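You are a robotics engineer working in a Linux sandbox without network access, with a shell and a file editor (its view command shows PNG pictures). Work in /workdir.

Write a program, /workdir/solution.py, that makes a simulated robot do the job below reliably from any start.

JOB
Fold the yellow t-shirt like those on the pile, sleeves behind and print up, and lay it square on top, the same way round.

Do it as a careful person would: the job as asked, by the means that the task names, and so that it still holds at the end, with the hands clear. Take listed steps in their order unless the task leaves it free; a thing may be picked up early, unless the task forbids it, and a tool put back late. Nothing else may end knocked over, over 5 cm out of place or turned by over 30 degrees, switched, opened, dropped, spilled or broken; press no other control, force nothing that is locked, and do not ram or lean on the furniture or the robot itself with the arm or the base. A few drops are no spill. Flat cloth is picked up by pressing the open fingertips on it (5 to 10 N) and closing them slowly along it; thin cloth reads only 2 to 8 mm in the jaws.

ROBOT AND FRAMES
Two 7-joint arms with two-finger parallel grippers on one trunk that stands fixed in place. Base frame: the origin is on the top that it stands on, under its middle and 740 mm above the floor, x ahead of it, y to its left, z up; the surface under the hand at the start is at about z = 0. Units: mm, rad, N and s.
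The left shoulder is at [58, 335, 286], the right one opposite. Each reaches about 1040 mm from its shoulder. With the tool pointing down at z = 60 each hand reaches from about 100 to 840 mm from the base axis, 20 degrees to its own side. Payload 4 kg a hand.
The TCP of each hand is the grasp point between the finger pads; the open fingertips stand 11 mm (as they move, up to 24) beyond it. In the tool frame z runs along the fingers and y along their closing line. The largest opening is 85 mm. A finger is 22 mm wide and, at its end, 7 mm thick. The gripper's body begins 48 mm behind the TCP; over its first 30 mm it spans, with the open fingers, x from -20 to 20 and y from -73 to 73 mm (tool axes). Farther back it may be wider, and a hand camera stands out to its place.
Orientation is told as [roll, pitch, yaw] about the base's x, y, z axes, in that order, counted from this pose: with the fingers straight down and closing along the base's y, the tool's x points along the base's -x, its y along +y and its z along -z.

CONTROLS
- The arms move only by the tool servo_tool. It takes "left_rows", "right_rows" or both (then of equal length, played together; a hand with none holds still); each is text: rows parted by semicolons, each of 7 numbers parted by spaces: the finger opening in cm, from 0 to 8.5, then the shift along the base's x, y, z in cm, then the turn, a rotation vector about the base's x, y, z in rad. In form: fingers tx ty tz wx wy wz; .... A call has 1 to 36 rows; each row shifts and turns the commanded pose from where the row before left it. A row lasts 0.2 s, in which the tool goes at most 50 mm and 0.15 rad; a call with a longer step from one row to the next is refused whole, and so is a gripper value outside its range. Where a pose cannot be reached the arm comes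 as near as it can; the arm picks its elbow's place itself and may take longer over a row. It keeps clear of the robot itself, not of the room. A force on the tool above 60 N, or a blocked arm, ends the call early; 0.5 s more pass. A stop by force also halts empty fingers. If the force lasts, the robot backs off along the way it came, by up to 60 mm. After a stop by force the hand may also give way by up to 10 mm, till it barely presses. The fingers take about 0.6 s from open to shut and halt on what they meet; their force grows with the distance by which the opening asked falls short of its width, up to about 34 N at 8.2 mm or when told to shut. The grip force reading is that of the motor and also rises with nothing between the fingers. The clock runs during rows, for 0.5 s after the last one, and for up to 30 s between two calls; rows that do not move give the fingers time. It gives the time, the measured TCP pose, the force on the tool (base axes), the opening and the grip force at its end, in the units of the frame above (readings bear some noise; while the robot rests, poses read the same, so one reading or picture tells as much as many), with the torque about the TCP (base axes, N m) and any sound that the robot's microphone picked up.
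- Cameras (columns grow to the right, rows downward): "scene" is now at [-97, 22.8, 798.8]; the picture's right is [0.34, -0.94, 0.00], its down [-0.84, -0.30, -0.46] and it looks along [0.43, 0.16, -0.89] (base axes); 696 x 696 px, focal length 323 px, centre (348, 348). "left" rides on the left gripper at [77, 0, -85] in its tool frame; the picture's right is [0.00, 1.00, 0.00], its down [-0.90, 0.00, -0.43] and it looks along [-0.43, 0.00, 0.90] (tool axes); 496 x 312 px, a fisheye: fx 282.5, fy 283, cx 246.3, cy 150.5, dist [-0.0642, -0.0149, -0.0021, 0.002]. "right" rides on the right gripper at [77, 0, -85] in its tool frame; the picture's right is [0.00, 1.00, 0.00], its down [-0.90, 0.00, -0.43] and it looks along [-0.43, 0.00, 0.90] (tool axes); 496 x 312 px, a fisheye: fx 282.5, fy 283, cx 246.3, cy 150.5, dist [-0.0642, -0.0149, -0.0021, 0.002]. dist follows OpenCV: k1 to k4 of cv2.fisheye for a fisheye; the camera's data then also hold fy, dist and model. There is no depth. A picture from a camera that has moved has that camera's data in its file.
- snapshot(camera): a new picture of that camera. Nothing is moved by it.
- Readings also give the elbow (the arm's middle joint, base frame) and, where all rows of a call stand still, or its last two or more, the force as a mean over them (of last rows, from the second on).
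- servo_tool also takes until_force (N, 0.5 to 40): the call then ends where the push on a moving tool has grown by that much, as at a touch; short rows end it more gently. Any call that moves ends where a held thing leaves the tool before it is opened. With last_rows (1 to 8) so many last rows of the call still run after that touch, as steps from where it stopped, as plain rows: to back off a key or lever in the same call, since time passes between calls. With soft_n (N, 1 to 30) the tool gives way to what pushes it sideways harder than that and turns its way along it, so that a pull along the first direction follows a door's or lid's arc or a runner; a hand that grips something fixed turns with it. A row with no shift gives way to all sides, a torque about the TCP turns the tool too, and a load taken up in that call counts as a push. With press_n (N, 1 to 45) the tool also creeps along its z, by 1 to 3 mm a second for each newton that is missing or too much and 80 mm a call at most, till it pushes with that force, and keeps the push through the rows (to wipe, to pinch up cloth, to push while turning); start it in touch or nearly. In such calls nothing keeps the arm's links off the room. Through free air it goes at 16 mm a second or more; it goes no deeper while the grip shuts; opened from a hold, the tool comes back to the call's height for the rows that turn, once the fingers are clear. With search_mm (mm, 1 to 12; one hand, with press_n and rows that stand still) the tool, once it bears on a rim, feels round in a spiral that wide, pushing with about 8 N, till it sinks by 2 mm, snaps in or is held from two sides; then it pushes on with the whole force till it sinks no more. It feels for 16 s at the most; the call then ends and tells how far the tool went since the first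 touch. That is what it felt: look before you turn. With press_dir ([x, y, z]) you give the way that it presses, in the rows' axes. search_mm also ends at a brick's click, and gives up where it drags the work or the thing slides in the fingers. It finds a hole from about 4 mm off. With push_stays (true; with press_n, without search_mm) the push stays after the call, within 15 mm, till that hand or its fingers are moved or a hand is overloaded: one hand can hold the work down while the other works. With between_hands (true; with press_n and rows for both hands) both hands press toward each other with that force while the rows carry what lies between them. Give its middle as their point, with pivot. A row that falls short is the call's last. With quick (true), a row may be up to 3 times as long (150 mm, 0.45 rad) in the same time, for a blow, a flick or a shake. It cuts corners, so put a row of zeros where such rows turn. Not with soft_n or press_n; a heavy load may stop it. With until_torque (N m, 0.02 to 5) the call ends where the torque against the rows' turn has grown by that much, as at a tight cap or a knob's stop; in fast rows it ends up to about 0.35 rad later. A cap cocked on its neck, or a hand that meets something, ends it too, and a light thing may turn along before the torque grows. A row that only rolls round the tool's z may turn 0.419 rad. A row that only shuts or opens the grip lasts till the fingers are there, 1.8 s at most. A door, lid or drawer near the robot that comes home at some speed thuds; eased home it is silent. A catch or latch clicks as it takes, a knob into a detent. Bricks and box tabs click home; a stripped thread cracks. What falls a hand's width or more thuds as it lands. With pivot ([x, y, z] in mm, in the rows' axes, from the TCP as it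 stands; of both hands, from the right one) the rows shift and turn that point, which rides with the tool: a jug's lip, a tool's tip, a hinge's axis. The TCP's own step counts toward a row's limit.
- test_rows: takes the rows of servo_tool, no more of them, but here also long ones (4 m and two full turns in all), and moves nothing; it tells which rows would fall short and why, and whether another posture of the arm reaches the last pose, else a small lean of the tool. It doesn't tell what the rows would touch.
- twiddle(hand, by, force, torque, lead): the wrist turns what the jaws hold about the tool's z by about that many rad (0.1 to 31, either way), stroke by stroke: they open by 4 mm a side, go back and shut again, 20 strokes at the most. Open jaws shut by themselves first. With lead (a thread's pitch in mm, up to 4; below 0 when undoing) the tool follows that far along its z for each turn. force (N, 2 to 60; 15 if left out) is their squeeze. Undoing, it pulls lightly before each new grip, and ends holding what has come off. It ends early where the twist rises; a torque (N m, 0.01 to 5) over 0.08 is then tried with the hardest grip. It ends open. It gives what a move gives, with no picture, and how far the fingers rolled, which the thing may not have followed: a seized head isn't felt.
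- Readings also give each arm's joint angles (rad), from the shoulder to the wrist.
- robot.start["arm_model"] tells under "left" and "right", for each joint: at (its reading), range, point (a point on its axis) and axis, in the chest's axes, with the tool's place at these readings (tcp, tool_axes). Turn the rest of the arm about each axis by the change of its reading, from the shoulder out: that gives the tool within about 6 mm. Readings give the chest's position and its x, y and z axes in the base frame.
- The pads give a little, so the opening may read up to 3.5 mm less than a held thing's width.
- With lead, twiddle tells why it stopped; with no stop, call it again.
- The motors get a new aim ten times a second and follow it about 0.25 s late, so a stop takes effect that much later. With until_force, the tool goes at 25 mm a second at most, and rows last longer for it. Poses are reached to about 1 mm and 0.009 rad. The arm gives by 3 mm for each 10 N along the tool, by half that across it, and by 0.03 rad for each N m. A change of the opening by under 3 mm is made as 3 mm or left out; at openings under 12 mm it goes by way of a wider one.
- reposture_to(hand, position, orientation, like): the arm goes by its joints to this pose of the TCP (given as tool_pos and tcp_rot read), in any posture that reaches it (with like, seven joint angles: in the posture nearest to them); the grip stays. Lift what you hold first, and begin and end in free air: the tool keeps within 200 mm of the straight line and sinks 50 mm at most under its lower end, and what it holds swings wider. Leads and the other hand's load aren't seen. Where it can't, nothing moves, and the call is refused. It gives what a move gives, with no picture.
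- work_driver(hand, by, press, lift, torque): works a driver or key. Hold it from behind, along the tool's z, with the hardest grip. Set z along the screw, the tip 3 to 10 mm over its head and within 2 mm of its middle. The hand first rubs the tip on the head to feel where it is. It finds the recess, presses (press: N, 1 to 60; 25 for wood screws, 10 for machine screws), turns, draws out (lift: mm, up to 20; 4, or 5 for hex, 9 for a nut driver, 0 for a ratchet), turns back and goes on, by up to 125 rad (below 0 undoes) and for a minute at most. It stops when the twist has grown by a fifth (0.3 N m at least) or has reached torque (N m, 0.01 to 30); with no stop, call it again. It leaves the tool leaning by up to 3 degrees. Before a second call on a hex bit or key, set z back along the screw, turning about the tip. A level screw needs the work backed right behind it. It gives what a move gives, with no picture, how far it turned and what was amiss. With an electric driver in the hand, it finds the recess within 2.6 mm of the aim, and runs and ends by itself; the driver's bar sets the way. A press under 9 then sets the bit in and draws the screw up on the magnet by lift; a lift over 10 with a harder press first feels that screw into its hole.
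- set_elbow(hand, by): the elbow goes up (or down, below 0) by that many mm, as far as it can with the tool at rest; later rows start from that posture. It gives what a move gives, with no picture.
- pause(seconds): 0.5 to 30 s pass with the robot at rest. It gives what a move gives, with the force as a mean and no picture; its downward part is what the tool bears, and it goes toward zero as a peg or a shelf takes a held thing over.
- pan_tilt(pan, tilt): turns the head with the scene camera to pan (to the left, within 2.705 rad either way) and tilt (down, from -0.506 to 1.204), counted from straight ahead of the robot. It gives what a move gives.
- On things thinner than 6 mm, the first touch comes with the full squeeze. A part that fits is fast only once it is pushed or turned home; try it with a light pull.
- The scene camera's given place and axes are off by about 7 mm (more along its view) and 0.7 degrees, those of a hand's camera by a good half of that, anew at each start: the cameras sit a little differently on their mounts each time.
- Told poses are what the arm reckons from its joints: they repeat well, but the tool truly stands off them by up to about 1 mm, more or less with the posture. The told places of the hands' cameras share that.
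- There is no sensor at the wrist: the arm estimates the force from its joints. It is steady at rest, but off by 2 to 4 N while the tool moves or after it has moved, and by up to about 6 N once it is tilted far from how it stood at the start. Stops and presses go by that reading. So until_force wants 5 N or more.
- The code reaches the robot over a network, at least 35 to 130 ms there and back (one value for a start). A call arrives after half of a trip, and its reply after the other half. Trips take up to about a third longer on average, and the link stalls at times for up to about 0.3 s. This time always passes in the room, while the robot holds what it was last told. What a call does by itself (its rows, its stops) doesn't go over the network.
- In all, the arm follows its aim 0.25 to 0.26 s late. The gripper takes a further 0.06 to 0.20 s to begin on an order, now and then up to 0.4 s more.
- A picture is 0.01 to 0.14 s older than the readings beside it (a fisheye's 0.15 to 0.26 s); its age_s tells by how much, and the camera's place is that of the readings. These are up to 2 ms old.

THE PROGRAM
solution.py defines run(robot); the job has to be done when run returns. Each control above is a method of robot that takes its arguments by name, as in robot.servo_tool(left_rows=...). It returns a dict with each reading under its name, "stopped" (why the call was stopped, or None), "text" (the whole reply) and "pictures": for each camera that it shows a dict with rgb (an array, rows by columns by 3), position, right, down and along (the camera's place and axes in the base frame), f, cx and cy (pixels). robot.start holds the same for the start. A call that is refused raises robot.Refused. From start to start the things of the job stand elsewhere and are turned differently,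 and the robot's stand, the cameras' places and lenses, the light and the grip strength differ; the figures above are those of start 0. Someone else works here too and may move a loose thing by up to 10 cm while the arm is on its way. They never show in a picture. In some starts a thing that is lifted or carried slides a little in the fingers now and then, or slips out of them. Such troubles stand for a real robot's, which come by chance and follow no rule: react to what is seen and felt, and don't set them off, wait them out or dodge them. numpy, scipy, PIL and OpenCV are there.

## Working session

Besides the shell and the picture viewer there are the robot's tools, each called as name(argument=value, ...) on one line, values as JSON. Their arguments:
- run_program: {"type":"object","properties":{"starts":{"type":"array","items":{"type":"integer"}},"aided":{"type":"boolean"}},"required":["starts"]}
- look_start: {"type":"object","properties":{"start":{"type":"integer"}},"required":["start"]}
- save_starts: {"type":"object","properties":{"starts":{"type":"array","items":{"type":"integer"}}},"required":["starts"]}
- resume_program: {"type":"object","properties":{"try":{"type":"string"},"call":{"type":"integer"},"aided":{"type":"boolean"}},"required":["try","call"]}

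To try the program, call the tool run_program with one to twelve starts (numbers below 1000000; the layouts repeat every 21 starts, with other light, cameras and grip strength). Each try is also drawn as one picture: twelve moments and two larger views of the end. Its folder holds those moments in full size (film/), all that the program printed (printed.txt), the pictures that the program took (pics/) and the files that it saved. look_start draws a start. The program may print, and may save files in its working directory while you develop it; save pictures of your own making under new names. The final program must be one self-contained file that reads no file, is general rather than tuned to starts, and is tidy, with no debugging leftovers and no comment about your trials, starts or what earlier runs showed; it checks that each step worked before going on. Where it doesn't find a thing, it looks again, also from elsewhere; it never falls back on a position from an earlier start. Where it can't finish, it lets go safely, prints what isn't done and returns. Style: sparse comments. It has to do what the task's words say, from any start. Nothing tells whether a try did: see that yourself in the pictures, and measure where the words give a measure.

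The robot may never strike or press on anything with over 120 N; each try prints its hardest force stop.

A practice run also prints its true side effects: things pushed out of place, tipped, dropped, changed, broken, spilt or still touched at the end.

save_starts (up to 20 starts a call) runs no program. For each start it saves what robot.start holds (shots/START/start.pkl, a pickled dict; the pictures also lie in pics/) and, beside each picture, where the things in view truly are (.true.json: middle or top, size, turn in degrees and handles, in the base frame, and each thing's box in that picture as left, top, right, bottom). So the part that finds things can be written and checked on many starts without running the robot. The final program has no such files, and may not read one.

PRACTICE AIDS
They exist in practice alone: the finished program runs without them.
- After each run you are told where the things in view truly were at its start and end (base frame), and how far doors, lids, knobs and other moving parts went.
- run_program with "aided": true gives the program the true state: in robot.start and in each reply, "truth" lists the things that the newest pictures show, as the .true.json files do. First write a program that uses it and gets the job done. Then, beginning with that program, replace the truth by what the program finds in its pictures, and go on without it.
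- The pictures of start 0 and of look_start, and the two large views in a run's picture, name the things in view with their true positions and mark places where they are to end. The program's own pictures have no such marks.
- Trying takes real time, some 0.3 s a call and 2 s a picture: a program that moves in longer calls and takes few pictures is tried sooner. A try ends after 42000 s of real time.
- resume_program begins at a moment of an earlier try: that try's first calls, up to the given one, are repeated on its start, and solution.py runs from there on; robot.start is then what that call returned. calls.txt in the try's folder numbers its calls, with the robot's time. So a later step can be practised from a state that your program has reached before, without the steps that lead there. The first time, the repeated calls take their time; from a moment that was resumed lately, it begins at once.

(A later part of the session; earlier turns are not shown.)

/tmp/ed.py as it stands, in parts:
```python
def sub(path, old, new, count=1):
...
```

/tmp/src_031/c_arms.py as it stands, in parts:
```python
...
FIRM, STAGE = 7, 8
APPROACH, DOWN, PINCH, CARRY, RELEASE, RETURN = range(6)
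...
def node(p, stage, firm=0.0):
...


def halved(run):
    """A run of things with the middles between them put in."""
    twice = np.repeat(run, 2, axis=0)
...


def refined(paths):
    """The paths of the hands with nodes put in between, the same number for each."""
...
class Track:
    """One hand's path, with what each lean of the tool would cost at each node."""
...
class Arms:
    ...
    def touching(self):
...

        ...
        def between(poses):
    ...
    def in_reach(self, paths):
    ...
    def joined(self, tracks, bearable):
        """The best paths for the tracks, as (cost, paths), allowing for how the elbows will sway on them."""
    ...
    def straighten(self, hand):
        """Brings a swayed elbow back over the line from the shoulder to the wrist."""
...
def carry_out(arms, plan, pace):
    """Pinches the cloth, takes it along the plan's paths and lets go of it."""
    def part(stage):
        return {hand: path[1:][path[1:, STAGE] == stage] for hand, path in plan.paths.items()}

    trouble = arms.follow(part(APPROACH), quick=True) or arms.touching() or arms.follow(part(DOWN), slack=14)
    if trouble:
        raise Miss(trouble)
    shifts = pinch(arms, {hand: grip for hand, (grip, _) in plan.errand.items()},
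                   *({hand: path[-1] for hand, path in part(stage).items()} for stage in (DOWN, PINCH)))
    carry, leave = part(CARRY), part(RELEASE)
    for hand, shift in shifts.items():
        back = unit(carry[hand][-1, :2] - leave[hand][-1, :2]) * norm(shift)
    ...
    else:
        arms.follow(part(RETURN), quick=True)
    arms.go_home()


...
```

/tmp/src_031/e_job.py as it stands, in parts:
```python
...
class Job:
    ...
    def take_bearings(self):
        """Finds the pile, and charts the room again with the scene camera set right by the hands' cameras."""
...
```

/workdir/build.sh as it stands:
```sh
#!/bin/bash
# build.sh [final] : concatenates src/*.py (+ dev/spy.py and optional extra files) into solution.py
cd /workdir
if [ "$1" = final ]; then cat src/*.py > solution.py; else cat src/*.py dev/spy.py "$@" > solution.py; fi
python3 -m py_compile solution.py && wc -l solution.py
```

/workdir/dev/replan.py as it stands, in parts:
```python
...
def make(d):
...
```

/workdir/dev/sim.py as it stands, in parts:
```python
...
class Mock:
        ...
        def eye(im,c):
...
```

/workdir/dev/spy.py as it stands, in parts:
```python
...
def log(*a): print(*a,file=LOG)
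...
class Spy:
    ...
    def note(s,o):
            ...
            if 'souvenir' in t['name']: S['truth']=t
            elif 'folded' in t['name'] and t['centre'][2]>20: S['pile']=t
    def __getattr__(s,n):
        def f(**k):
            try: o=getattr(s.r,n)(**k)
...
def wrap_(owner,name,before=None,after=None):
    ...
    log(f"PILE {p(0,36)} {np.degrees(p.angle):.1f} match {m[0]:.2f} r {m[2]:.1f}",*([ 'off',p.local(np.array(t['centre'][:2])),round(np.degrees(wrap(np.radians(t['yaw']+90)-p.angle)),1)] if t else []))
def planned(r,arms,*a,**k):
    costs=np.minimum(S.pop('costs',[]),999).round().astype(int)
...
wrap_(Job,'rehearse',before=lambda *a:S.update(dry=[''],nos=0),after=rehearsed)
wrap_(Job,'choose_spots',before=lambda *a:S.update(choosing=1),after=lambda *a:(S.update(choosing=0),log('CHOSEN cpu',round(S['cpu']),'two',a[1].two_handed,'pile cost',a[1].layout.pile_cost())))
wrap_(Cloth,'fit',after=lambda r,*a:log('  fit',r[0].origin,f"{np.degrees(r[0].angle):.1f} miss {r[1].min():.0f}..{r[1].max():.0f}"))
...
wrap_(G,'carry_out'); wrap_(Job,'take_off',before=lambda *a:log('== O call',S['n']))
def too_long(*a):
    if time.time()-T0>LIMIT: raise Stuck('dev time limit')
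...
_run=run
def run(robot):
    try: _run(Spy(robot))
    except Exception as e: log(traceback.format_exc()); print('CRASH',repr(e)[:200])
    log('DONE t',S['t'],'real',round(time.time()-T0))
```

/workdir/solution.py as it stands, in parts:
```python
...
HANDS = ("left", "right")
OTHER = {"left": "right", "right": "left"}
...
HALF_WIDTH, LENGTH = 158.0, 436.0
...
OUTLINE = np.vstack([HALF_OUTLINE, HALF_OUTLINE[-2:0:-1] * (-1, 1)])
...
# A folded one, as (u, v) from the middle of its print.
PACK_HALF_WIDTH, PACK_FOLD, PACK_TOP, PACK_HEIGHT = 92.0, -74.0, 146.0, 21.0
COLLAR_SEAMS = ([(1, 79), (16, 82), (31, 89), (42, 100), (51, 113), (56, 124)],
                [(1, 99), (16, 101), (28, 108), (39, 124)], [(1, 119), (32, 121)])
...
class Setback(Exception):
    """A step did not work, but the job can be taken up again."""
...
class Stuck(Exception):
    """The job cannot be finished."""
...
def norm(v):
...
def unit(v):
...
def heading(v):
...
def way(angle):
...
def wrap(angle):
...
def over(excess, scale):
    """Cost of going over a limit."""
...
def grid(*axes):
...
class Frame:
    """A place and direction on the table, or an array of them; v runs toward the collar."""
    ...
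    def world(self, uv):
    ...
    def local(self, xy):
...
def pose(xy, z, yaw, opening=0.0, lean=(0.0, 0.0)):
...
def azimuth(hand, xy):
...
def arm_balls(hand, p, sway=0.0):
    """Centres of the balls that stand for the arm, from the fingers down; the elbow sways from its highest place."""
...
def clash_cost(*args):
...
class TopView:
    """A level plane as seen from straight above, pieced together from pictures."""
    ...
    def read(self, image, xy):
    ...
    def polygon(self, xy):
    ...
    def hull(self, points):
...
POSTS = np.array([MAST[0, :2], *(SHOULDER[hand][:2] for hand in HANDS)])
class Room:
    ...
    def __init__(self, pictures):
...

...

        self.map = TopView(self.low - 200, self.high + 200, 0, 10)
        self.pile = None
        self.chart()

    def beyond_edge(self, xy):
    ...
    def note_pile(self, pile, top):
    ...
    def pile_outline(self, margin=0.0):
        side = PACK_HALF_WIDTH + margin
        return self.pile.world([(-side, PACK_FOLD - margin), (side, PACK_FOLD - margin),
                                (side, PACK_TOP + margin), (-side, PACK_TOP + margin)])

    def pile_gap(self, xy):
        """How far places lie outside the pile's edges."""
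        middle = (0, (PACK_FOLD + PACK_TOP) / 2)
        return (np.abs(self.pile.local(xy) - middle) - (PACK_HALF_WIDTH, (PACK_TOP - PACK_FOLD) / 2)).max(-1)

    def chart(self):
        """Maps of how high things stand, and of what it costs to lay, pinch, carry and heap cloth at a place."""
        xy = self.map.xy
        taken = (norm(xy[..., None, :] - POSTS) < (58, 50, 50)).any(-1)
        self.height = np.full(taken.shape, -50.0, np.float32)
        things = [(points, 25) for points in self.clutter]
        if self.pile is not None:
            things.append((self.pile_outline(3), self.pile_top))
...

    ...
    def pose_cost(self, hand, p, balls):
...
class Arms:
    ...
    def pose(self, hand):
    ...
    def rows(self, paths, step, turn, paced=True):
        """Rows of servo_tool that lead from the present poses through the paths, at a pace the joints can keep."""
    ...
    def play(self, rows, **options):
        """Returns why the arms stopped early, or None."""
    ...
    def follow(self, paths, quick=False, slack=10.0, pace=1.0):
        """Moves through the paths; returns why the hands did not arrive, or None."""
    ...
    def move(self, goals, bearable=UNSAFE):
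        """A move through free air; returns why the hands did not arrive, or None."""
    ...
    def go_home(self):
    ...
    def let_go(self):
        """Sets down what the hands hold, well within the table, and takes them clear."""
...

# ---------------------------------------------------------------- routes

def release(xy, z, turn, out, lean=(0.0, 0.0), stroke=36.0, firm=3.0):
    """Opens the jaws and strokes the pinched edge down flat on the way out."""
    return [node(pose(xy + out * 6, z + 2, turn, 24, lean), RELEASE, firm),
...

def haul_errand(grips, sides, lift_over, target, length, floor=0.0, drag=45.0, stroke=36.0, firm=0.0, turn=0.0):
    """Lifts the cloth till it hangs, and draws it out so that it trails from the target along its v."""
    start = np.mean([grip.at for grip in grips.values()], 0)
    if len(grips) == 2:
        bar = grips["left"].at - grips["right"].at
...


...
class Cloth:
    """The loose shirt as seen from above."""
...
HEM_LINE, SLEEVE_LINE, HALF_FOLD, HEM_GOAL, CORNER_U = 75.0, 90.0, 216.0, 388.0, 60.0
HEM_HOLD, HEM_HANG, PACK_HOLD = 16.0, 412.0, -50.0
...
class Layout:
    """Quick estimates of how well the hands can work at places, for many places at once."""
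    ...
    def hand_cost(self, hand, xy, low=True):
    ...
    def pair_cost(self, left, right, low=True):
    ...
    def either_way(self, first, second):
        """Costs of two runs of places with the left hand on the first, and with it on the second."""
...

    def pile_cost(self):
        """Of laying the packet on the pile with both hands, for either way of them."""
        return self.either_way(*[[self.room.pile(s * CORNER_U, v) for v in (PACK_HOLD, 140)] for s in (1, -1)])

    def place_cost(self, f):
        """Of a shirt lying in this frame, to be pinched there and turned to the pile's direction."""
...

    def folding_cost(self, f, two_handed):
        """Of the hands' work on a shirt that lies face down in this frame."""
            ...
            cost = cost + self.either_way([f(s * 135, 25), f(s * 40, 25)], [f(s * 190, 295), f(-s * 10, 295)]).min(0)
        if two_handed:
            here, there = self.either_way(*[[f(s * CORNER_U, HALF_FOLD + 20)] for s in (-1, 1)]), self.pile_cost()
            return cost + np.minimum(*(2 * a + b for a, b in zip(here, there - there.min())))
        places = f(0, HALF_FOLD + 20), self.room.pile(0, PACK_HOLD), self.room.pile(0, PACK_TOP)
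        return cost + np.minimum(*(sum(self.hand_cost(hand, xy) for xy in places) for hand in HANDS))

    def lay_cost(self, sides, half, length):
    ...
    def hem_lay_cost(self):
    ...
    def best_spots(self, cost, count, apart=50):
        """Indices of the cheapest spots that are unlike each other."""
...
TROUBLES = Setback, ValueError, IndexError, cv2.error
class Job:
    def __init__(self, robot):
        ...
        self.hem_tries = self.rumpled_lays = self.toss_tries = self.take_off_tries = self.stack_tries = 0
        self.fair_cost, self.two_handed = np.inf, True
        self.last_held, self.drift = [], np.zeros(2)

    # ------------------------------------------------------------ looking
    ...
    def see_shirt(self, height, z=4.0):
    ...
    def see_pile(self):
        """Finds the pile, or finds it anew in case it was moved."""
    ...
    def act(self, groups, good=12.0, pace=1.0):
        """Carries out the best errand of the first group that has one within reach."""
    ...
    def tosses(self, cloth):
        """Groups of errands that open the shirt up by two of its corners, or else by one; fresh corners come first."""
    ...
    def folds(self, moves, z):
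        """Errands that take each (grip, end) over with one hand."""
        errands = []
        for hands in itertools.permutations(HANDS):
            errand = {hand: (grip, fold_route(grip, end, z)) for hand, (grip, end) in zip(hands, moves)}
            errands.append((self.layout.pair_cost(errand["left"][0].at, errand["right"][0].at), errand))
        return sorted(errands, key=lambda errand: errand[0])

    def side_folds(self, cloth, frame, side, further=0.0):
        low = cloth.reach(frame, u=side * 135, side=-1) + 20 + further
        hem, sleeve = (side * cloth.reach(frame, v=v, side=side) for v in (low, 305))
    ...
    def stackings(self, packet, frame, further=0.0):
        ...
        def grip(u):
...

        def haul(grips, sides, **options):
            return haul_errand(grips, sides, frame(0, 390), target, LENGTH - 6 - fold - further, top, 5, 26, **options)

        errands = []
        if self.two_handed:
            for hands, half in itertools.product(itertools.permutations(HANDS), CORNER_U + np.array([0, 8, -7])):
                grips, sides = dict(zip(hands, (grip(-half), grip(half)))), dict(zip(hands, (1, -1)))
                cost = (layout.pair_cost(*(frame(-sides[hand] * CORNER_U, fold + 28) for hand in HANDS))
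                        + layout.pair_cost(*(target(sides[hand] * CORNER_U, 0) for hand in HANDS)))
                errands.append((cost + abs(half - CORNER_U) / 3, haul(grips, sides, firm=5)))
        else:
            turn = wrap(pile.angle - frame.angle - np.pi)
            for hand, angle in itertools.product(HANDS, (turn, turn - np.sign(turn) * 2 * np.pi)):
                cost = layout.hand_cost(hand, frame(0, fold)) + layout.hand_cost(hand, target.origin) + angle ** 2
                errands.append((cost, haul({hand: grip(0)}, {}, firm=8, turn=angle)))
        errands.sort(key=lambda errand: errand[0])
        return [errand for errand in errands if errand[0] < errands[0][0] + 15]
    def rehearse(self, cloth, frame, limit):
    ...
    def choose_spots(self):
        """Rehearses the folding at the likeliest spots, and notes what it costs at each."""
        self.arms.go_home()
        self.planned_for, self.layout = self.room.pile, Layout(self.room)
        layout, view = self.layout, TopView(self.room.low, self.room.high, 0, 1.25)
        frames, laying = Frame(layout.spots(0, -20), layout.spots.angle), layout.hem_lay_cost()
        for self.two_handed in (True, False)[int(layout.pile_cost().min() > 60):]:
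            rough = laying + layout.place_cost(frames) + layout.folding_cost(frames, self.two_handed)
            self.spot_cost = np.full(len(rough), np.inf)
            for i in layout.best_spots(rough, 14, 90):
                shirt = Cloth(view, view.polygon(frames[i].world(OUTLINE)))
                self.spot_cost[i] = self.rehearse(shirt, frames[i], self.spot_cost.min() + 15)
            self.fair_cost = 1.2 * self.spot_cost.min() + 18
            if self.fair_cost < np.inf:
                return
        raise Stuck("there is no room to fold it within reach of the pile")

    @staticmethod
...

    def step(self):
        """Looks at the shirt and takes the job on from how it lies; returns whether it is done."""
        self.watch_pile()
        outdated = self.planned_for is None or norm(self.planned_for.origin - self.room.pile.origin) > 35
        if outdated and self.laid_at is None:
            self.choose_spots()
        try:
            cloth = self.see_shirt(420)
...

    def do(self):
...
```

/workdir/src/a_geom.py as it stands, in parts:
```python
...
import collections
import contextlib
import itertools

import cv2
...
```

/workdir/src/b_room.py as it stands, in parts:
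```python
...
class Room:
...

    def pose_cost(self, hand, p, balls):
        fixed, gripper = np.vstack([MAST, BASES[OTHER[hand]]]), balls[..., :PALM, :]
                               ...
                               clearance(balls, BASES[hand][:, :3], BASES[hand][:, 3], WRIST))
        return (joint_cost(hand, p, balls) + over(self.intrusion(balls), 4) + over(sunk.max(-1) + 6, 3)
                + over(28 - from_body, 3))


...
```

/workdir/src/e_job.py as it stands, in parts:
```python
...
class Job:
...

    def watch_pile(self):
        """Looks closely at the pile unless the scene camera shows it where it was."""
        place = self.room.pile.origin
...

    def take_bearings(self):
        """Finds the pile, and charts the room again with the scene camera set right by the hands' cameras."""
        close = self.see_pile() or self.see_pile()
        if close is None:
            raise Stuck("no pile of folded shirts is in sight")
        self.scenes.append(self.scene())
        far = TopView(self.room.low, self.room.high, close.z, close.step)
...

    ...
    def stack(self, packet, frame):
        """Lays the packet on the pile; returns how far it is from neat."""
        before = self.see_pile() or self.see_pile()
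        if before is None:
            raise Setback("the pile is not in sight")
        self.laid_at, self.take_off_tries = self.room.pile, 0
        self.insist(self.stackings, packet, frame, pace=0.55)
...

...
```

```bash
cd /workdir && cat /tmp/ed.py && cat > /tmp/e32.py <<'EOF'
exec(open('/tmp/ed.py').read())
sub(A,'''PACK_HALF_WIDTH, PACK_FOLD, PACK_TOP, PACK_HEIGHT = 92.0, -74.0, 146.0, 21.0
''','''PACK_MIDDLE, PACK_HALF, PACK_HEIGHT = np.array([0.0, 36.0]), np.array([92.0, 110.0]), 21.0
''')
sub(B,'''        self.pile = None
        self.chart()
''','''        self.pile, self.kept_free = None, []
        self.chart()
''')
sub(B,'''        side = PACK_HALF_WIDTH + margin
        return self.pile.world([(-side, PACK_FOLD - margin), (side, PACK_FOLD - margin),
                                (side, PACK_TOP + margin), (-side, PACK_TOP + margin)])
''','''        return self.pile.world(PACK_MIDDLE + (PACK_HALF + margin) * [(-1, -1), (1, -1), (1, 1), (-1, 1)])
''')
sub(B,'''        middle = (0, (PACK_FOLD + PACK_TOP) / 2)
        return (np.abs(self.pile.local(xy) - middle) - (PACK_HALF_WIDTH, (PACK_TOP - PACK_FOLD) / 2)).max(-1)
''','''        return (np.abs(self.pile.local(xy) - PACK_MIDDLE) - PACK_HALF).max(-1)

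    def keep_free(self, *outlines):
        self.kept_free = outlines
        self.chart()
''')
sub(B,'''        taken = (norm(xy[..., None, :] - POSTS) < (58, 50, 50)).any(-1)
''','''        taken = (norm(xy[..., None, :] - POSTS) < (58, 50, 50)).any(-1)
        for outline in self.kept_free:
            taken |= self.map.hull(outline)
''')
sub(D,'''    def pile_cost(self):
        """Of laying the packet on the pile with both hands, for either way of them."""
        return self.either_way(*[[self.room.pile(s * CORNER_U, v) for v in (PACK_HOLD, 140)] for s in (1, -1)])
''','''    def pile_cost(self, pile):
        """Of laying the packet with both hands on a pile in this frame, for either way of them."""
        return self.either_way(*[[pile(s * CORNER_U, v) for v in (PACK_HOLD, 140)] for s in (1, -1)])

    def way_into_reach(self):
        """Two shifts along its edges that take the pile over free table to where both hands can work on it."""
        room, pile = self.room, self.room.pile
        things = np.vstack([*room.clutter, *(POSTS[:, None] + 50 * way(np.arange(12) * np.pi / 6))])

        def cost(legs):
            shifts = np.vstack([np.linspace(0, legs[0], 5)[1:], np.linspace(legs[0], sum(legs), 5)[1:]])[:, None]
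            gaps = np.minimum(room.pile_gap(things - shifts).min(1),
                              -room.beyond_edge(room.pile_outline() + shifts).max((1, 2)))
            return (self.pile_cost(Frame(pile.origin + sum(legs), pile.angle)).min() + norm(np.array(legs)).sum() / 30
                    + over(30 - gaps.min(), 4) + over(70 - gaps[3::4].min(), 15))

        steps = np.arange(-240, 241, 30)
        return min(([pile.u * u, pile.v * v][::order] for u, v, order in grid(steps, steps, (1, -1))), key=cost)
''')
sub(D,'def folding_cost(self, f, two_handed):','def folding_cost(self, f):')
sub(D,'''        if two_handed:
            here, there = self.either_way(*[[f(s * CORNER_U, HALF_FOLD + 20)] for s in (-1, 1)]), self.pile_cost()
            return cost + np.minimum(*(2 * a + b for a, b in zip(here, there - there.min())))
        places = f(0, HALF_FOLD + 20), self.room.pile(0, PACK_HOLD), self.room.pile(0, PACK_TOP)
        return cost + np.minimum(*(sum(self.hand_cost(hand, xy) for xy in places) for hand in HANDS))
''','''        here = self.either_way(*[[f(s * CORNER_U, HALF_FOLD + 20)] for s in (-1, 1)])
        there = self.pile_cost(self.room.pile)
        return cost + np.minimum(*(2 * a + b for a, b in zip(here, there - there.min())))
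''')
sub(C,'''drag=45.0, stroke=36.0, firm=0.0, turn=0.0):
    """Lifts the cloth till it hangs, and draws it out so that it trails from the target along its v."""
    start = np.mean([grip.at for grip in grips.values()], 0)
''','''drag=45.0, stroke=36.0, firm=0.0):
    """Lifts the cloth till it hangs, and draws it out so that it trails from the target along its v."""
    start, turn = np.mean([grip.at for grip in grips.values()], 0), 0.0
''')
sub(C,'''

# ---------------------------------------------------------------- routes
''','''

def shove(arms, edge, shift):
    """Slides the pile with open fingertips set low against this edge, the hand leaning clear of what lies on top."""
    ahead, room, options = unit(shift), arms.room, []
    runs = np.r_[-40, np.linspace(-40, norm(shift), 7), norm(shift) - 30, norm(shift) - 30]
    heights = np.r_[110, np.ones(7), 8, 110]
    for hand, half_turns, lean in itertools.product(HANDS, range(-2, 3), (0.7, 0.55, 0.4, 0.25)):
        path = np.array([pose(edge + ahead * run, z, heading(ahead) + half_turns * np.pi, 85, ahead * lean)
                         for run, z in zip(runs, heights)])
        above = path + np.eye(7)[2] * room.pile_top
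        balls = arm_balls(hand, above)
        cost = room.pose_cost(hand, above, balls) + clash_cost(balls, arms.balls(OTHER[hand]))
        options.append((cost.max() + 10 * (0.7 - lean) + 0.3 * abs(path[0, 3] - azimuth(hand, edge)), hand, path))
    for cost, hand, path in sorted(options, key=lambda option: option[0])[:4]:
        if cost < 30 and not arms.move({hand: path[0]}, 40):
            trouble = arms.play(arms.rows({hand: path[1:-2]}, 48, 0.145), until_force=20)
            arms.follow({hand: arms.pose(hand) + path[-2:] - path[-3]})
            return trouble
    return "the hands cannot get at the pile"


# ---------------------------------------------------------------- routes
''')
sub(E,'''        self.fair_cost, self.two_handed = np.inf, True
        self.last_held, self.drift = [], np.zeros(2)
''','''        self.fair_cost, self.drift = np.inf, np.zeros(2)
        self.last_held, self.pile_places = [], []
''')
sub(E,'''        def haul(grips, sides, **options):
            return haul_errand(grips, sides, frame(0, 390), target, LENGTH - 6 - fold - further, top, 5, 26, **options)

        errands = []
        if self.two_handed:
            for hands, half in itertools.product(itertools.permutations(HANDS), CORNER_U + np.array([0, 8, -7])):
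                grips, sides = dict(zip(hands, (grip(-half), grip(half)))), dict(zip(hands, (1, -1)))
                cost = (layout.pair_cost(*(frame(-sides[hand] * CORNER_U, fold + 28) for hand in HANDS))
                        + layout.pair_cost(*(target(sides[hand] * CORNER_U, 0) for hand in HANDS)))
                errands.append((cost + abs(half - CORNER_U) / 3, haul(grips, sides, firm=5)))
        else:
            turn = wrap(pile.angle - frame.angle - np.pi)
            for hand, angle in itertools.product(HANDS, (turn, turn - np.sign(turn) * 2 * np.pi)):
                cost = layout.hand_cost(hand, frame(0, fold)) + layout.hand_cost(hand, target.origin) + angle ** 2
                errands.append((cost, haul({hand: grip(0)}, {}, firm=8, turn=angle)))
''','''        errands = []
        for hands, half in itertools.product(itertools.permutations(HANDS), CORNER_U + np.array([0, 8, -7])):
            grips, sides = dict(zip(hands, (grip(-half), grip(half)))), dict(zip(hands, (1, -1)))
            cost = (layout.pair_cost(*(frame(-sides[hand] * CORNER_U, fold + 28) for hand in HANDS))
                    + layout.pair_cost(*(target(sides[hand] * CORNER_U, 0) for hand in HANDS)))
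            haul = haul_errand(grips, sides, frame(0, 390), target, LENGTH - 6 - fold - further, top, 5, 26, firm=5)
            errands.append((cost + abs(half - CORNER_U) / 3, haul))
''')
sub(E,'''        """Rehearses the folding at the likeliest spots, and notes what it costs at each."""
        self.arms.go_home()
        self.planned_for, self.layout = self.room.pile, Layout(self.room)
        layout, view = self.layout, TopView(self.room.low, self.room.high, 0, 1.25)
        frames, laying = Frame(layout.spots(0, -20), layout.spots.angle), layout.hem_lay_cost()
        for self.two_handed in (True, False)[int(layout.pile_cost().min() > 60):]:
            rough = laying + layout.place_cost(frames) + layout.folding_cost(frames, self.two_handed)
            self.spot_cost = np.full(len(rough), np.inf)
            for i in layout.best_spots(rough, 14, 90):
                shirt = Cloth(view, view.polygon(frames[i].world(OUTLINE)))
                self.spot_cost[i] = self.rehearse(shirt, frames[i], self.spot_cost.min() + 15)
            self.fair_cost = 1.2 * self.spot_cost.min() + 18
            if self.fair_cost < np.inf:
                return
        raise Stuck("there is no room to fold it within reach of the pile")
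''','''        """Rehearses the folding at the likeliest spots and notes what it costs at each; returns whether any will do."""
        self.arms.go_home()
        self.planned_for, self.layout = None, Layout(self.room)
        layout, view = self.layout, TopView(self.room.low, self.room.high, 0, 1.25)
        if layout.pile_cost(self.room.pile).min() > 60:
            return False
        frames = Frame(layout.spots(0, -20), layout.spots.angle)
        rough = layout.hem_lay_cost() + layout.place_cost(frames) + layout.folding_cost(frames)
        self.spot_cost = np.full(len(rough), np.inf)
        for i in layout.best_spots(rough, 14, 90):
            shirt = Cloth(view, view.polygon(frames[i].world(OUTLINE)))
            self.spot_cost[i] = self.rehearse(shirt, frames[i], self.spot_cost.min() + 15)
        self.fair_cost = 1.2 * self.spot_cost.min() + 18
        if self.fair_cost < np.inf:
            self.planned_for = self.room.pile
        return self.planned_for is not None
''')
sub(E,'''    def step(self):
''','''    # ------------------------------------------------------------ a pile that only one hand reaches

    def slide_pile(self, place, slack):
        """Slides the pile along its edges till it is seen at this place."""
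        for tries in range(5):
            pile = self.room.pile
            axis = np.abs(pile.local(place)).argmax()
            shift = (pile.u, pile.v)[axis] * pile.local(place)[axis]
            if norm(shift) < slack:
                return
            if tries < 4:
                if not shove(self.arms, pile.world(PACK_MIDDLE) - unit(shift) * PACK_HALF[axis], shift):
                    self.room.note_pile(Frame(pile.origin + shift, pile.angle), self.room.pile_top)
                if not (self.see_pile() or self.see_pile()):
                    raise Setback("the pile is not in sight")
        raise Setback("the pile does not slide as it should")

    def fetch_pile(self):
        """Slides the pile into reach of both hands, or first takes the shirt out of its way."""
        room, legs = self.room, self.layout.way_into_reach()
        if norm(sum(legs)) < 40 or len(self.pile_places) > 4:
            raise Stuck("there is no room to fold it within reach of the pile")
        shifts = np.cumsum([(0, 0), *legs], 0)
        cloth, swept = self.see_shirt(420), np.vstack(room.pile_outline(20) + shifts[:, None])
        if (cloth.mask & cloth.view.hull(swept)).any():
            room.keep_free(swept)
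            return self.act(self.tosses(cloth))
        room.keep_free()
        for place in room.pile.origin + shifts[1:]:
            self.pile_places.append(room.pile.origin)
            self.slide_pile(place, 28)

    def put_pile_back(self):
        """Slides the pile back the way it was fetched."""
        if self.pile_places:
            was = self.room.pile.origin
            self.see_pile()
            # From here on it is the print of the uppermost shirt that is seen.
            offset = np.clip(self.room.pile.origin - was, -20, 20)
            while self.pile_places:
                place = self.pile_places.pop()
                self.slide_pile(place + offset, 28 if self.pile_places else 18)

    # ------------------------------------------------------------ the whole

    def step(self):
''')
sub(E,'''        if outdated and self.laid_at is None:
            self.choose_spots()
''','''        if outdated and self.laid_at is None and not self.choose_spots():
            return self.fetch_pile()
''')
sub(E,'''def run(robot):
    job = None
    try:
        job = Job(robot)
        job.do()
    except (Stuck, *TROUBLES, robot.Refused) as reason:
        if job is not None:
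            with contextlib.suppress(robot.Refused):
                job.arms.let_go()
        print(f"The shirt is not neatly folded on the pile: {reason}")
''','''def run(robot):
    failures = Stuck, *TROUBLES, robot.Refused
    try:
        job = Job(robot)
    except failures as reason:
        print(f"The shirt is not folded: {reason}")
        return
    for part, lack in ((job.do, "The shirt is not neatly folded on the pile"),
                       (job.put_pile_back, "The pile is not back in its place")):
        try:
            part()
        except failures as reason:
            with contextlib.suppress(robot.Refused):
                job.arms.let_go()
            print(f"{lack}: {reason}")
''')
sub('/workdir/dev/spy.py',"'two',a[1].two_handed,'pile cost',a[1].layout.pile_cost())","a[0],'pile cost',a[1].layout.pile_cost(a[1].room.pile))")
sub('/workdir/dev/spy.py',"def too_long(*a):","""wrap_(G,'shove',before=lambda a,e,s:log('== SHOVE',e,s,'call',S['n']),after=lambda r,*a:log('shoved:',r))
wrap_(Layout,'way_into_reach',after=lambda r,l:log('WAY',r,'cpu',round(S['cpu'],1)))
wrap_(Job,'put_pile_back',before=lambda j:log('== BACK call',S['n'],j.pile_places,j.room.pile.origin,j.room.pile.angle))
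def too_long(*a):""")
sub('/workdir/dev/spy.py',"S['pile']=t\n","S['pile']=t\n            elif 'folded' in t['name']: S['low']=t\n")
sub('/workdir/dev/spy.py',"def planned(r,arms","    if t and S.get('low'): log('   true top',t['centre'],t['yaw'],'low',S['low']['centre'],S['low']['yaw'])\ndef planned(r,arms")
EOF
python3 /tmp/e32.py; grep -n "PACK_HALF_WIDTH\|PACK_FOLD\|PACK_TOP\|two_handed" src/*.py; awk 'length>120' src/*.py; ./build.sh final && cat > /tmp/p8.py <<'E'
import os; os.environ['OMP_NUM_THREADS']='1'; os.environ['OPENBLAS_NUM_THREADS']='1'
__name__='y'
exec(open('/workdir/dev/replan.py').read())
import time
np.set_printoptions(precision=1,suppress=True,linewidth=200)
job=make('/workdir/runs/031_start1016'); room=job.room; P=room.pile
t=time.time(); legs=job.layout.way_into_reach(); print(legs,P.local(P.origin+sum(legs)),time.time()-t)
for uv in eval(sys.argv[1]):
    room.note_pile(Frame(P(*uv),P.angle),42); t=time.time(); ok=job.choose_spots(); o=np.argsort(job.spot_cost)[:5]
    print(uv,ok,[(job.layout.spots.origin[i].round().tolist(),round(np.degrees(wrap(job.layout.spots.angle[i]))),round(min(job.spot_cost[i],999))) for i in o],round(time.time()-t),flush=True)
E
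head -5 dev/recs.py; (timeout 500 python3 /tmp/p8.py "[(90,150),(120,180),(150,150)]" > /tmp/o1 2>&1 &); timeout 500 python3 /tmp/p8.py "[(150,210),(180,180),(210,210)]"; sleep 20; cat /tmp/o1; cp /tmp/solution_031.py solution.py
```

```text
def sub(path, old, new, count=1):
    s=open(path).read(); assert s.count(old)>=1, (path, old[:60]); open(path,'w').write(s.replace(old,new,count))
def between(path, first, last, new):
    s=open(path).read(); a=s.index(first); b=s.index(last,a) if last else len(s); open(path,'w').write(s[:a]+new+s[b:])
A,B,C,D,E=['/workdir/src/'+n+'.py' for n in('a_geom','b_room','c_arms','d_cloth','e_job')]
1895 solution.py
import glob,pickle,sys,os
exec(''.join(open(f).read() for f in sorted(glob.glob('/workdir/src/*.py'))))
np.set_printoptions(precision=1,suppress=True,linewidth=200)
def load(f,remask=False):
    r=pickle.load(open(f,'rb')); h,w=r['rgb'].shape[:2]
[array([143.1, -45.1]), array([ 72.2, 228.9])] [240. 150.] 0.885242223739624
(150, 210) True [([416.0, -206.0], 120, 13), ([416.0, 214.0], -120, 15), ([516.0, 74.0], -165, 18), ([476.0, -26.0], 135, 20), ([516.0, -146.0], 165, 22)] 54
(180, 180) True [([416.0, -186.0], 120, 9), ([416.0, 214.0], -120, 14), ([236.0, -186.0], 75, 16), ([516.0, 74.0], -165, 18), ([516.0, -146.0], 165, 21)] 47
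(210, 210) True [([416.0, 214.0], -120, 15), ([236.0, -186.0], 75, 16), ([516.0, 74.0], -165, 18), ([396.0, -226.0], 105, 22), ([356.0, 294.0], -105, 22)] 42
[array([143.1, -45.1]), array([ 72.2, 228.9])] [240. 150.] 0.805347204208374
(90, 150) True [([416.0, -206.0], 120, 13), ([416.0, 214.0], -120, 14), ([516.0, 74.0], -165, 17), ([376.0, -306.0], 105, 19), ([456.0, 14.0], -135, 19)] 84
(120, 180) True [([416.0, -206.0], 120, 13), ([416.0, 214.0], -120, 15), ([516.0, 74.0], -165, 18), ([456.0, 14.0], -135, 20), ([516.0, -146.0], 165, 22)] 67
```

```bash
cd /workdir && cat > /tmp/e33.py <<'EOF'
exec(open('/tmp/ed.py').read())
sub(D,'''norm(np.array(legs)).sum() / 30
''','''norm(np.array(legs)).sum() / 13
''')
sub(D,'''        steps = np.arange(-240, 241, 30)
        return min(([pile.u * u, pile.v * v][::order] for u, v, order in grid(steps, steps, (1, -1))), key=cost)
''','''        steps = np.arange(-240, 241, 30)
        best = min(([pile.u * u, pile.v * v][::order] for u, v, order in grid(steps, steps, (1, -1))
                    if np.hypot(u, v) > 70), key=cost)
        return best if cost(best) < 70 else None
''')
sub(D,'''to where both hands can work on it."""''','''to where both hands reach it, or None."""''')
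sub(E,"if norm(sum(legs)) < 40 or len(self.pile_places) > 4:","if legs is None or len(self.pile_places) > 4:")
EOF
python3 /tmp/e33.py; awk 'length>120' src/*.py; cat > dev/x10.py <<'E'

def _do(job):
    job.take_bearings()
    for k in range(5):
        try: job.step()
        except Setback as e: log('SETBACK',e); job.arms.let_go()
        if job.pile_places: break
    job.choose_spots()
Job.do=_do
E
./build.sh dev/x10.py && timeout 300 python3 dev/sim.py 8; grep -v 'test:' /tmp/m_start8/log.txt | cut -c1-200 | tail -70
```

```text
2028 solution.py
SHIRT 03_shirt call 22 t=21.7 centre [ 221.8 -256. ] area 27 up False
== t1 call 22 
LAY 1.1:[ 504. -338.]@120 1.2:[ 504. -278.]@135 1.4:[364. 122.]@-75
PLAN call 23 cpu 0.1 r [ 288.5 -340.6] -> [ 504. -338.] maxlean 0.35 costs 5.0 [5]
  [24] t=23.4 (8) 6q r:[ 301 -354   90] y0.8 q7 0.6 l[-0.  0.] el46 w37.0 F0 
  [25] t=24.7 (8) 4 r:[ 297 -358    9] y0.9 q7 0.1 l[-0.1 -0.1] el35 w37.0 F0 
  [26] t=27.2 (8) 10p r:[ 285 -344    9] y0.8 q7 0.1 l[-0.1 -0.1] el33 w4.0 F0 
  [27] t=30.3 (9) 13 r:[ 251 -302  495] y0.6 q7 0.8 l[0.1 0. ] el64 w4.0 F0 
  [28] t=34.2 (9) 17 r:[253  87 493] y-0.4 q7 -0.8 l[0.2 0.3] el95 w4.0 F0 
  [29] t=38.1 (9) 17 r:[ 499 -340   11] y0.8 q7 -0.2 l[0.1 0. ] el178 w4.0 F0 
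  [30] t=39.6 (9) 5 r:[ 517 -371  102] y0.8 q7 -0.0 l[ 0.2 -0. ] el177 w24.0 F0 
  [31] t=41.1 (9) 5q r:[ 358 -581  200] y-0.0 q7 -0.4 l[-0. -0.] el109 w85.0 F0 
  [32] repos right q3 -0.89 -> 0.00 
  [35] t=44.4 (9) 6q r:[  -1 -562  255] y-0.0 q7 -0.1 l[-0.  0.] el43 w85.0 F0 
  [37] t=45.7 (10) 4q r:[  41 -470  255] y0.0 q7 -0.1 l[0.  0.2] el45 w85.0 F0 
  [39] t=47.4 (10) 6q r:[ 358 -581  200] y0.0 q7 -0.0 l[-0. -0.] el8 w85.0 F0 
PILE [  69.7 -562.4] 353.0 match 0.37 r 89.6
CHOSEN cpu 1 False pile cost [ 68.3 125.3]
WAY [array([208.4, -25.6]), array([ 14.6, 119.1])] cpu 0.4
  [41] t=48.9 (13) 5q r:[ 403 -174  305] y0.0 q7 -0.1 l[-0. -0.] el43 w85.0 F0 
  [43] t=50.4 (13) 5q r:[ 358 -581  200] y0.0 q7 -0.0 l[-0. -0.] el8 w85.0 F0 
SHIRT 05_shirt call 43 t=50.4 centre [ 388.1 -146.8] area 53 up False
== SHOVE [ -39.5 -549. ] [208.4 -25.6] call 43
  [44] t=53.1 (13) 11q r:[ -79 -544  110] y-1.1 q7 0.1 l[ 0.7 -0.1] el149 w85.0 F0 
  ROWWARN right wall 8 joint 114 clash 0 [ 168.9 -574.6    1.    -3.3    0.7   -0.1   85. ]
  [45] t=55.4 (13) 9 r:[ 169 -575    1] y-2.1 q7 0.4 l[ 0.7 -0.1] el102 w85.0 F0 
  [46] t=56.7 (13) 4 r:[ 139 -571  110] y-2.0 q7 -0.1 l[ 0.7 -0.1] el84 w85.0 F0 
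shoved: None
  [47] t=59.4 (14) 11q r:[ 358 -581  200] y-0.0 q7 0.0 l[ 0. -0.] el3 w85.0 F0 
  [49] t=60.7 (14) 4q r:[ 277 -588  255] y0.0 q7 -0.0 l[ 0.2 -0.2] el8 w85.0 F0 
  [51] t=62.2 (15) 5q r:[ 218 -547  255] y-0.0 q7 0.0 l[-0.1  0.2] el2 w85.0 F0 
  [53] t=63.7 (15) 5q r:[ 358 -581  200] y0.0 q7 0.0 l[-0.  0.] el3 w85.0 F0 
PILE not found
  [55] t=65.0 (16) 4q r:[ 277 -588  255] y0.0 q7 -0.0 l[ 0.2 -0.2] el9 w85.0 F0 
  [57] t=66.5 (16) 5q r:[ 218 -547  255] y-0.0 q7 0.0 l[-0.1  0.2] el3 w85.0 F0 
  [59] t=68.0 (17) 5q r:[ 358 -581  200] y0.0 q7 0.0 l[-0.  0.] el2 w85.0 F0 
PILE not found
!! step Setback the pile is not in sight
SETBACK the pile is not in sight
SPOT 24/999 [ 389. -257.] @105 place 3 3 12 0 6 cpu 9
SPOT 21/39 [414. 239.] @-120 place 3 2 10 5 0 cpu 6
SPOT 37/36 [ 349. -357.] @105 place 2 18 13 1 3 cpu 6
SPOT 28/36 [434. 139.] @-120 place 5 4 8 6 4 cpu 5
SPOT 26/36 [ 434. -135.] @120 place 4 2 9 2 8 cpu 10
SPOT inf/36 [ 458. -312.] @135 place 3 15 16 1 x cpu 10
SPOT 26/36 [458.  36.] @-135 place 4 5 10 6 1 cpu 6
SPOT 29/36 [ 523. -163.] @165 place 2 10 10 1 6 cpu 7
SPOT inf/36 [329. 181.] @-105 place 8 2 8 x cpu 6
SPOT inf/36 [ 284. -438.] @90 place 7 20 x cpu 2
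SPOT 34/36 [304. 282.] @-90 place 6 1 11 15 1 cpu 8
SPOT inf/36 [ 284. -238.] @90 place 4 3 10 1 x cpu 11
SPOT inf/36 [ 409. -437.] @105 place 8 27 x cpu 3
SPOT 34/36 [219. 221.] @-75 place 6 4 9 12 3 cpu 10
CHOSEN cpu 101 True pile cost [ 26.5 121.8]
== BACK call 105 [array([  33.9, -558. ])] [ 242.4 -583.6] 6.161012259539984
  [107] t=69.3 (119) 4q r:[ 277 -588  255] y-0.0 q7 -0.0 l[ 0.2 -0.2] el9 w85.0 F0 
  [109] t=70.8 (119) 5q r:[ 218 -547  255] y-0.0 q7 0.0 l[-0.1  0.2] el3 w85.0 F0 
  [111] t=72.3 (119) 5q r:[ 358 -581  200] y0.0 q7 0.0 l[-0.  0.] el2 w85.0 F0 
PILE not found
== SHOVE [ 387.3 -601.4] [-208.4   25.6] call 111
  [112] t=73.6 (119) 4q r:[ 427 -606  110] y0.5 q7 0.4 l[-0.2  0. ] el14 w85.0 F0 
  [113] t=75.9 (119) 9 r:[ 179 -576    1] y1.0 q7 0.5 l[-0.2  0. ] el5 w85.0 F0 
  [114] t=77.2 (119) 4 r:[ 209 -579  110] y0.9 q7 0.6 l[-0.2  0. ] el8 w85.0 F0 
shoved: None
  [115] t=78.9 (120) 6q r:[ 358 -581  200] y0.0 q7 0.0 l[ 0. -0.] el6 w85.0 F0 
  [117] t=80.6 (120) 6q r:[  -1 -562  255] y0.0 q7 -0.1 l[ 0. -0.] el43 w85.0 F0 
  [119] t=81.9 (120) 4q r:[  40 -469  255] y0.0 q7 -0.1 l[0.  0.2] el46 w85.0 F0 
  [121] t=83.6 (121) 6q r:[ 358 -581  200] y-0.0 q7 -0.0 l[-0.  0.] el8 w85.0 F0 
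PILE [  69.8 -562.1] 353.5 match 0.37 r 89.6
DONE t 83.6 real 121
```

```bash
cd /workdir && cat > /tmp/e34.py <<'EOF'
exec(open('/tmp/ed.py').read())
sub(B,"def pose_cost(self, hand, p, balls):","def pose_cost(self, hand, p, balls, headroom=6.0):")
sub(B,"over(sunk.max(-1) + 6, 3)","over(sunk.max(-1) + headroom, 3)")
sub(C,'''        above = path + np.eye(7)[2] * room.pile_top
        balls = arm_balls(hand, above)
        cost = room.pose_cost(hand, above, balls) + clash_cost(balls, arms.balls(OTHER[hand]))
''','''        balls = arm_balls(hand, path)
        cost = room.pose_cost(hand, path, balls, -room.pile_top) + clash_cost(balls, arms.balls(OTHER[hand]))
''')
sub(C,'''            trouble = arms.play(arms.rows({hand: path[1:-2]}, 48, 0.145), until_force=20)
            arms.follow({hand: arms.pose(hand) + path[-2:] - path[-3]})
            return trouble
    return "the hands cannot get at the pile"
''','''            arms.straighten(hand)
            arms.play(arms.rows({hand: path[1:-2]}, 48, 0.145), until_force=20)
            arms.follow({hand: arms.pose(hand) + path[-2:] - path[-3]})
            return
    raise Setback("the hands cannot get at the pile")
''')
sub(E,'''        for tries in range(5):
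            pile = self.room.pile
            axis = np.abs(pile.local(place)).argmax()
            shift = (pile.u, pile.v)[axis] * pile.local(place)[axis]
            if norm(shift) < slack:
                return
            if tries < 4:
                if not shove(self.arms, pile.world(PACK_MIDDLE) - unit(shift) * PACK_HALF[axis], shift):
                    self.room.note_pile(Frame(pile.origin + shift, pile.angle), self.room.pile_top)
                if not (self.see_pile() or self.see_pile()):
                    raise Setback("the pile is not in sight")
        raise Setback("the pile does not slide as it should")
''','''        for tries in itertools.count():
            pile = self.room.pile
            axis = np.abs(pile.local(place)).argmax()
            shift = (pile.u, pile.v)[axis] * pile.local(place)[axis]
            if norm(shift) < slack:
                return
            if tries == 4:
                raise Setback("the pile does not slide as it should")
            shove(self.arms, pile.world(PACK_MIDDLE) - unit(shift) * PACK_HALF[axis], shift)
            self.room.note_pile(Frame(pile.origin + 0.6 * shift, pile.angle), self.room.pile_top)
            self.find_pile()
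''')
sub(E,'''        before = self.see_pile() or self.see_pile()
        if before is None:
            raise Setback("the pile is not in sight")
''','''        before = self.find_pile()
''')
sub(E,'''    def watch_pile(self):
''','''    def find_pile(self):
        view = self.see_pile() or self.see_pile()
        if view is None:
            raise Setback("no pile of folded shirts is in sight")
        return view

    def watch_pile(self):
''')
sub(E,'''        close = self.see_pile() or self.see_pile()
        if close is None:
            raise Stuck("no pile of folded shirts is in sight")
''','''        close = self.find_pile()
''')
EOF
python3 /tmp/e34.py; awk 'length>120' src/*.py; sed -i 's/^    job.choose_spots()/    if "m_start" not in os.getcwd(): job.choose_spots()/' dev/x10.py
./build.sh dev/x10.py && timeout 300 python3 dev/sim.py 8; grep -v 'test:' /tmp/m_start8/log.txt | cut -c1-200 | grep -A7 SHOVE | head -30
```

```text
2029 solution.py
== SHOVE [ -39.5 -549. ] [208.4 -25.6] call 43
  ROWWARN right wall -130 joint 99 clash 0 [ -79.2 -544.1  110.    -0.1    0.7   -0.1   85. ]
  [44] t=55.1 (12) 21q r:[ -79 -544  110] y2.0 q7 3.1 l[ 0.7 -0.1] el81 w85.0 F0 
  [45] repos right q3 0.50 -> -0.15 
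  ROWWARN right wall -21 joint 15 clash 0 [ 168.9 -574.6    1.    -0.1    0.7   -0.1   85. ]
  [46] t=59.2 (12) 10 r:[ 169 -575    1] y1.0 q7 2.8 l[ 0.7 -0.1] el214 w85.0 F0 
  ROWWARN right wall -24 joint 11 clash 0 [ 154.  -572.7    4.5   -0.1    0.7   -0.1   85. ]
  [47] t=60.7 (12) 5 r:[ 139 -571  110] y1.1 q7 2.6 l[ 0.7 -0.1] el84 w85.0 F0 
--
== SHOVE [ -39.5 -549.6] [208.6 -23.8] call 55
  ROWWARN right wall -130 joint 99 clash 0 [ -79.2 -545.1  110.    -0.1    0.7   -0.1   85. ]
  [56] t=75.4 (13) 21q r:[ -79 -545  110] y2.0 q7 3.1 l[ 0.7 -0.1] el82 w85.0 F0 
  [57] repos right q3 0.50 -> -0.15 
  ROWWARN right wall -21 joint 14 clash 0 [ 169.  -573.4    1.    -0.1    0.7   -0.1   85. ]
  [58] t=79.5 (14) 10 r:[ 169 -573    1] y1.0 q7 2.8 l[ 0.7 -0.1] el210 w85.0 F0 
  ROWWARN right wall -24 joint 10 clash 0 [ 154.1 -571.7    4.5   -0.1    0.7   -0.1   85. ]
  [59] t=81.0 (14) 5 r:[ 139 -570  110] y1.1 q7 2.6 l[ 0.7 -0.1] el84 w85.0 F0 
--
== SHOVE [ -39.5 -549.7] [208.5 -23.8] call 67
  ROWWARN right wall -130 joint 99 clash 0 [ -79.2 -545.2  110.    -0.1    0.7   -0.1   85. ]
  [68] t=95.7 (15) 21q r:[ -79 -545  110] y2.0 q7 3.1 l[ 0.7 -0.1] el82 w85.0 F0 
  [69] repos right q3 0.50 -> -0.15 
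  ROWWARN right wall -21 joint 14 clash 0 [ 169.  -573.5    1.    -0.1    0.7   -0.1   85. ]
  [70] t=99.8 (15) 10 r:[ 169 -573    1] y1.0 q7 2.8 l[ 0.7 -0.1] el210 w85.0 F0 
  ROWWARN right wall -24 joint 10 clash 0 [ 154.1 -571.8    4.5   -0.1    0.7   -0.1   85. ]
  [71] t=101.3 (15) 5 r:[ 139 -570  110] y1.1 q7 2.6 l[ 0.7 -0.1] el84 w85.0 F0 
--
== SHOVE [ -39.5 -549.7] [208.5 -23.8] call 79
  ROWWARN right wall -130 joint 99 clash 0 [ -79.2 -545.2  110.    -0.1    0.7   -0.1   85. ]
  [80] t=116.0 (17) 21q r:[ -79 -545  110] y2.0 q7 3.1 l[ 0.7 -0.1] el82 w85.0 F0 
```

```bash
cd /workdir && cat > /tmp/e35.py <<'EOF'
exec(open('/tmp/ed.py').read())
sub(B,"def pose_cost(self, hand, p, balls, headroom=6.0):","def pose_cost(self, hand, p, balls):")
sub(B,"over(sunk.max(-1) + headroom, 3)","over(sunk.max(-1) + 6, 3)")
sub(A,"import contextlib\n","import contextlib\nimport copy\n")
between(C,'def shove(','# ---------------------------------------------------------------- routes','''def shove(arms, edge, shift):
    """Slides the pile with open fingertips set low against this edge, the hand leaning clear of what lies on top."""
    ahead, end, plans = unit(shift), norm(shift) - 10, []
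    without_pile = copy.copy(arms.room)
    without_pile.note_pile(None, 0)
    steps = (-50, 110, APPROACH), (-50, -4, DOWN), (end, -4, PINCH), (end - 30, 110, RETURN)
    for hand, half_turns, lean in itertools.product(HANDS, range(-2, 3), (0.625, 0.375, 0.125)):
        yaw = heading(ahead) + half_turns * np.pi
        if abs(yaw - azimuth(hand, edge)) < 3:
            route = [node(pose(edge + ahead * run, z, yaw, 85, ahead * lean), stage, 10) for run, z, stage in steps]
            path = refined({hand: np.array([node(arms.pose(hand), APPROACH), *route])})[hand]
            plans.append(arms.joined({hand: Track(without_pile, hand, path, 4 * (0.625 - lean))}, 40))
    for cost, paths in sorted(plans, key=lambda plan: plan[0]):
        if cost < 40 and arms.in_reach(paths):
            break
    else:
        raise Setback("the hands cannot get at the pile")
    trouble = arms.follow(part(paths, APPROACH), quick=True)
    for stage in (DOWN, PINCH):
        trouble = trouble or arms.play(arms.rows(part(paths, stage), 48, 0.145), until_force=20)
    backing = np.array([pose(-30 * ahead, z, 0) for z in (8, 110)])
    arms.follow({hand: arms.pose(hand) + backing for hand in paths})


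''')
sub(C,'''    def part(stage):
        return {hand: path[1:][path[1:, STAGE] == stage] for hand, path in plan.paths.items()}

    trouble = arms.follow(part(APPROACH), quick=True) or arms.touching() or arms.follow(part(DOWN), slack=14)
''','''    approach, down, shut, carry, leave, home = (part(plan.paths, stage) for stage in range(6))
    trouble = arms.follow(approach, quick=True) or arms.touching() or arms.follow(down, slack=14)
''')
sub(C,'''                   *({hand: path[-1] for hand, path in part(stage).items()} for stage in (DOWN, PINCH)))
    carry, leave = part(CARRY), part(RELEASE)
''','''                   *({hand: path[-1] for hand, path in paths.items()} for paths in (down, shut)))
''')
sub(C,"arms.follow(part(RETURN), quick=True)","arms.follow(home, quick=True)")
sub(C,'''def halved(run):''','''def part(paths, stage):
    return {hand: path[1:][path[1:, STAGE] == stage] for hand, path in paths.items()}


def halved(run):''')
EOF
python3 /tmp/e35.py; awk 'length>120' src/*.py; grep -n "\bpart\b" src/*.py | cut -c1-150; sed -i 's/^def part(paths, stage)/def at_stage(paths, stage)/; s/part(paths, /at_stage(paths, /g; s/part(plan.paths, /at_stage(plan.paths, /' src/c_arms.py
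./build.sh dev/x10.py && timeout 300 python3 dev/sim.py 8; grep -v 'test:' /tmp/m_start8/log.txt | cut -c1-200 | grep -A7 'SHOVE\|Trace' | (head -10; echo ...; tail -12)
```

```text
src/a_geom.py:148:    part = dot(side, toward)[..., None]
src/a_geom.py:149:    x = np.concatenate([side + toward * part * (np.cos(angle) - 1), part * np.sin(angle)], -1)
src/a_geom.py:395:        return ndimage.binary_fill_holes(sum((part for part in pieces(solid, 500) if part[near].any()), near))
src/b_room.py:24:        parts = [part for part in pieces(felt, 600) if np.median(unlike[part]) < 0.075]
src/b_room.py:41:        self.clutter = [view.xy[part] for part in pieces(view.grown(coloured, 12), 150)]
src/b_room.py:124:    rim, out = (np.vstack([part, part * (-1, 1)]) for part in (half, out))
src/c_arms.py:19:def part(paths, stage):
src/c_arms.py:202:            part = {hand: hand_rows[first:first + 36] for hand, hand_rows in rows.items()}
src/c_arms.py:203:            self.reading = self.robot.servo_tool(**self.as_text(part), **options)
src/c_arms.py:209:            self.opening.update({hand: hand_rows[-1][0] * 10 for hand, hand_rows in part.items()})
src/c_arms.py:458:    approach, down, shut, carry, leave, home = (part(plan.paths, stage) for stage in range(6))
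src/c_arms.py:500:    trouble = arms.follow(part(paths, APPROACH), quick=True)
src/c_arms.py:502:        trouble = trouble or arms.play(arms.rows(part(paths, stage), 48, 0.145), until_force=20)
src/d_cloth.py:83:        """The frame moved onto the middle line between the long creases, and turned part way to the collar."""
src/e_job.py:559:    for part, lack in ((job.do, "The shirt is not neatly folded on the pile"),
src/e_job.py:562:            part()
2035 solution.py
== SHOVE [ -39.5 -549. ] [208.4 -25.6] call 43
  [45] t=52.9 (13) 10q r:[ -89 -543  117] y-1.1 q7 -0.1 l[ 0.5 -0. ] el133 w85.0 F0 
  [46] t=54.2 (13) 4 r:[ -81 -544    1] y-1.1 q7 0.2 l[ 0.5 -0.1] el146 w85.0 F0 
  ROWWARN right wall -18 joint 11 clash 0 [  98.9 -566.     0.8   -3.3    0.5   -0.1   85. ]
  ROWWARN right wall -25 joint 118 clash 0 [ 106.6 -566.9    0.3   -3.3    0.4   -0.1   85. ]
  ROWWARN right wall -31 joint 124 clash 0 [ 114.2 -567.9   -0.2   -3.3    0.4   -0.    85. ]
  ROWWARN right wall -36 joint 128 clash 0 [ 121.9 -568.8   -0.8   -3.3    0.3   -0.    85. ]
  ROWWARN right wall -37 joint 128 clash 0 [ 129.6 -569.7   -1.3   -3.3    0.3   -0.    85. ]
--
== SHOVE [ -39.5 -549.6] [208.5 -23.8] call 56
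...
```

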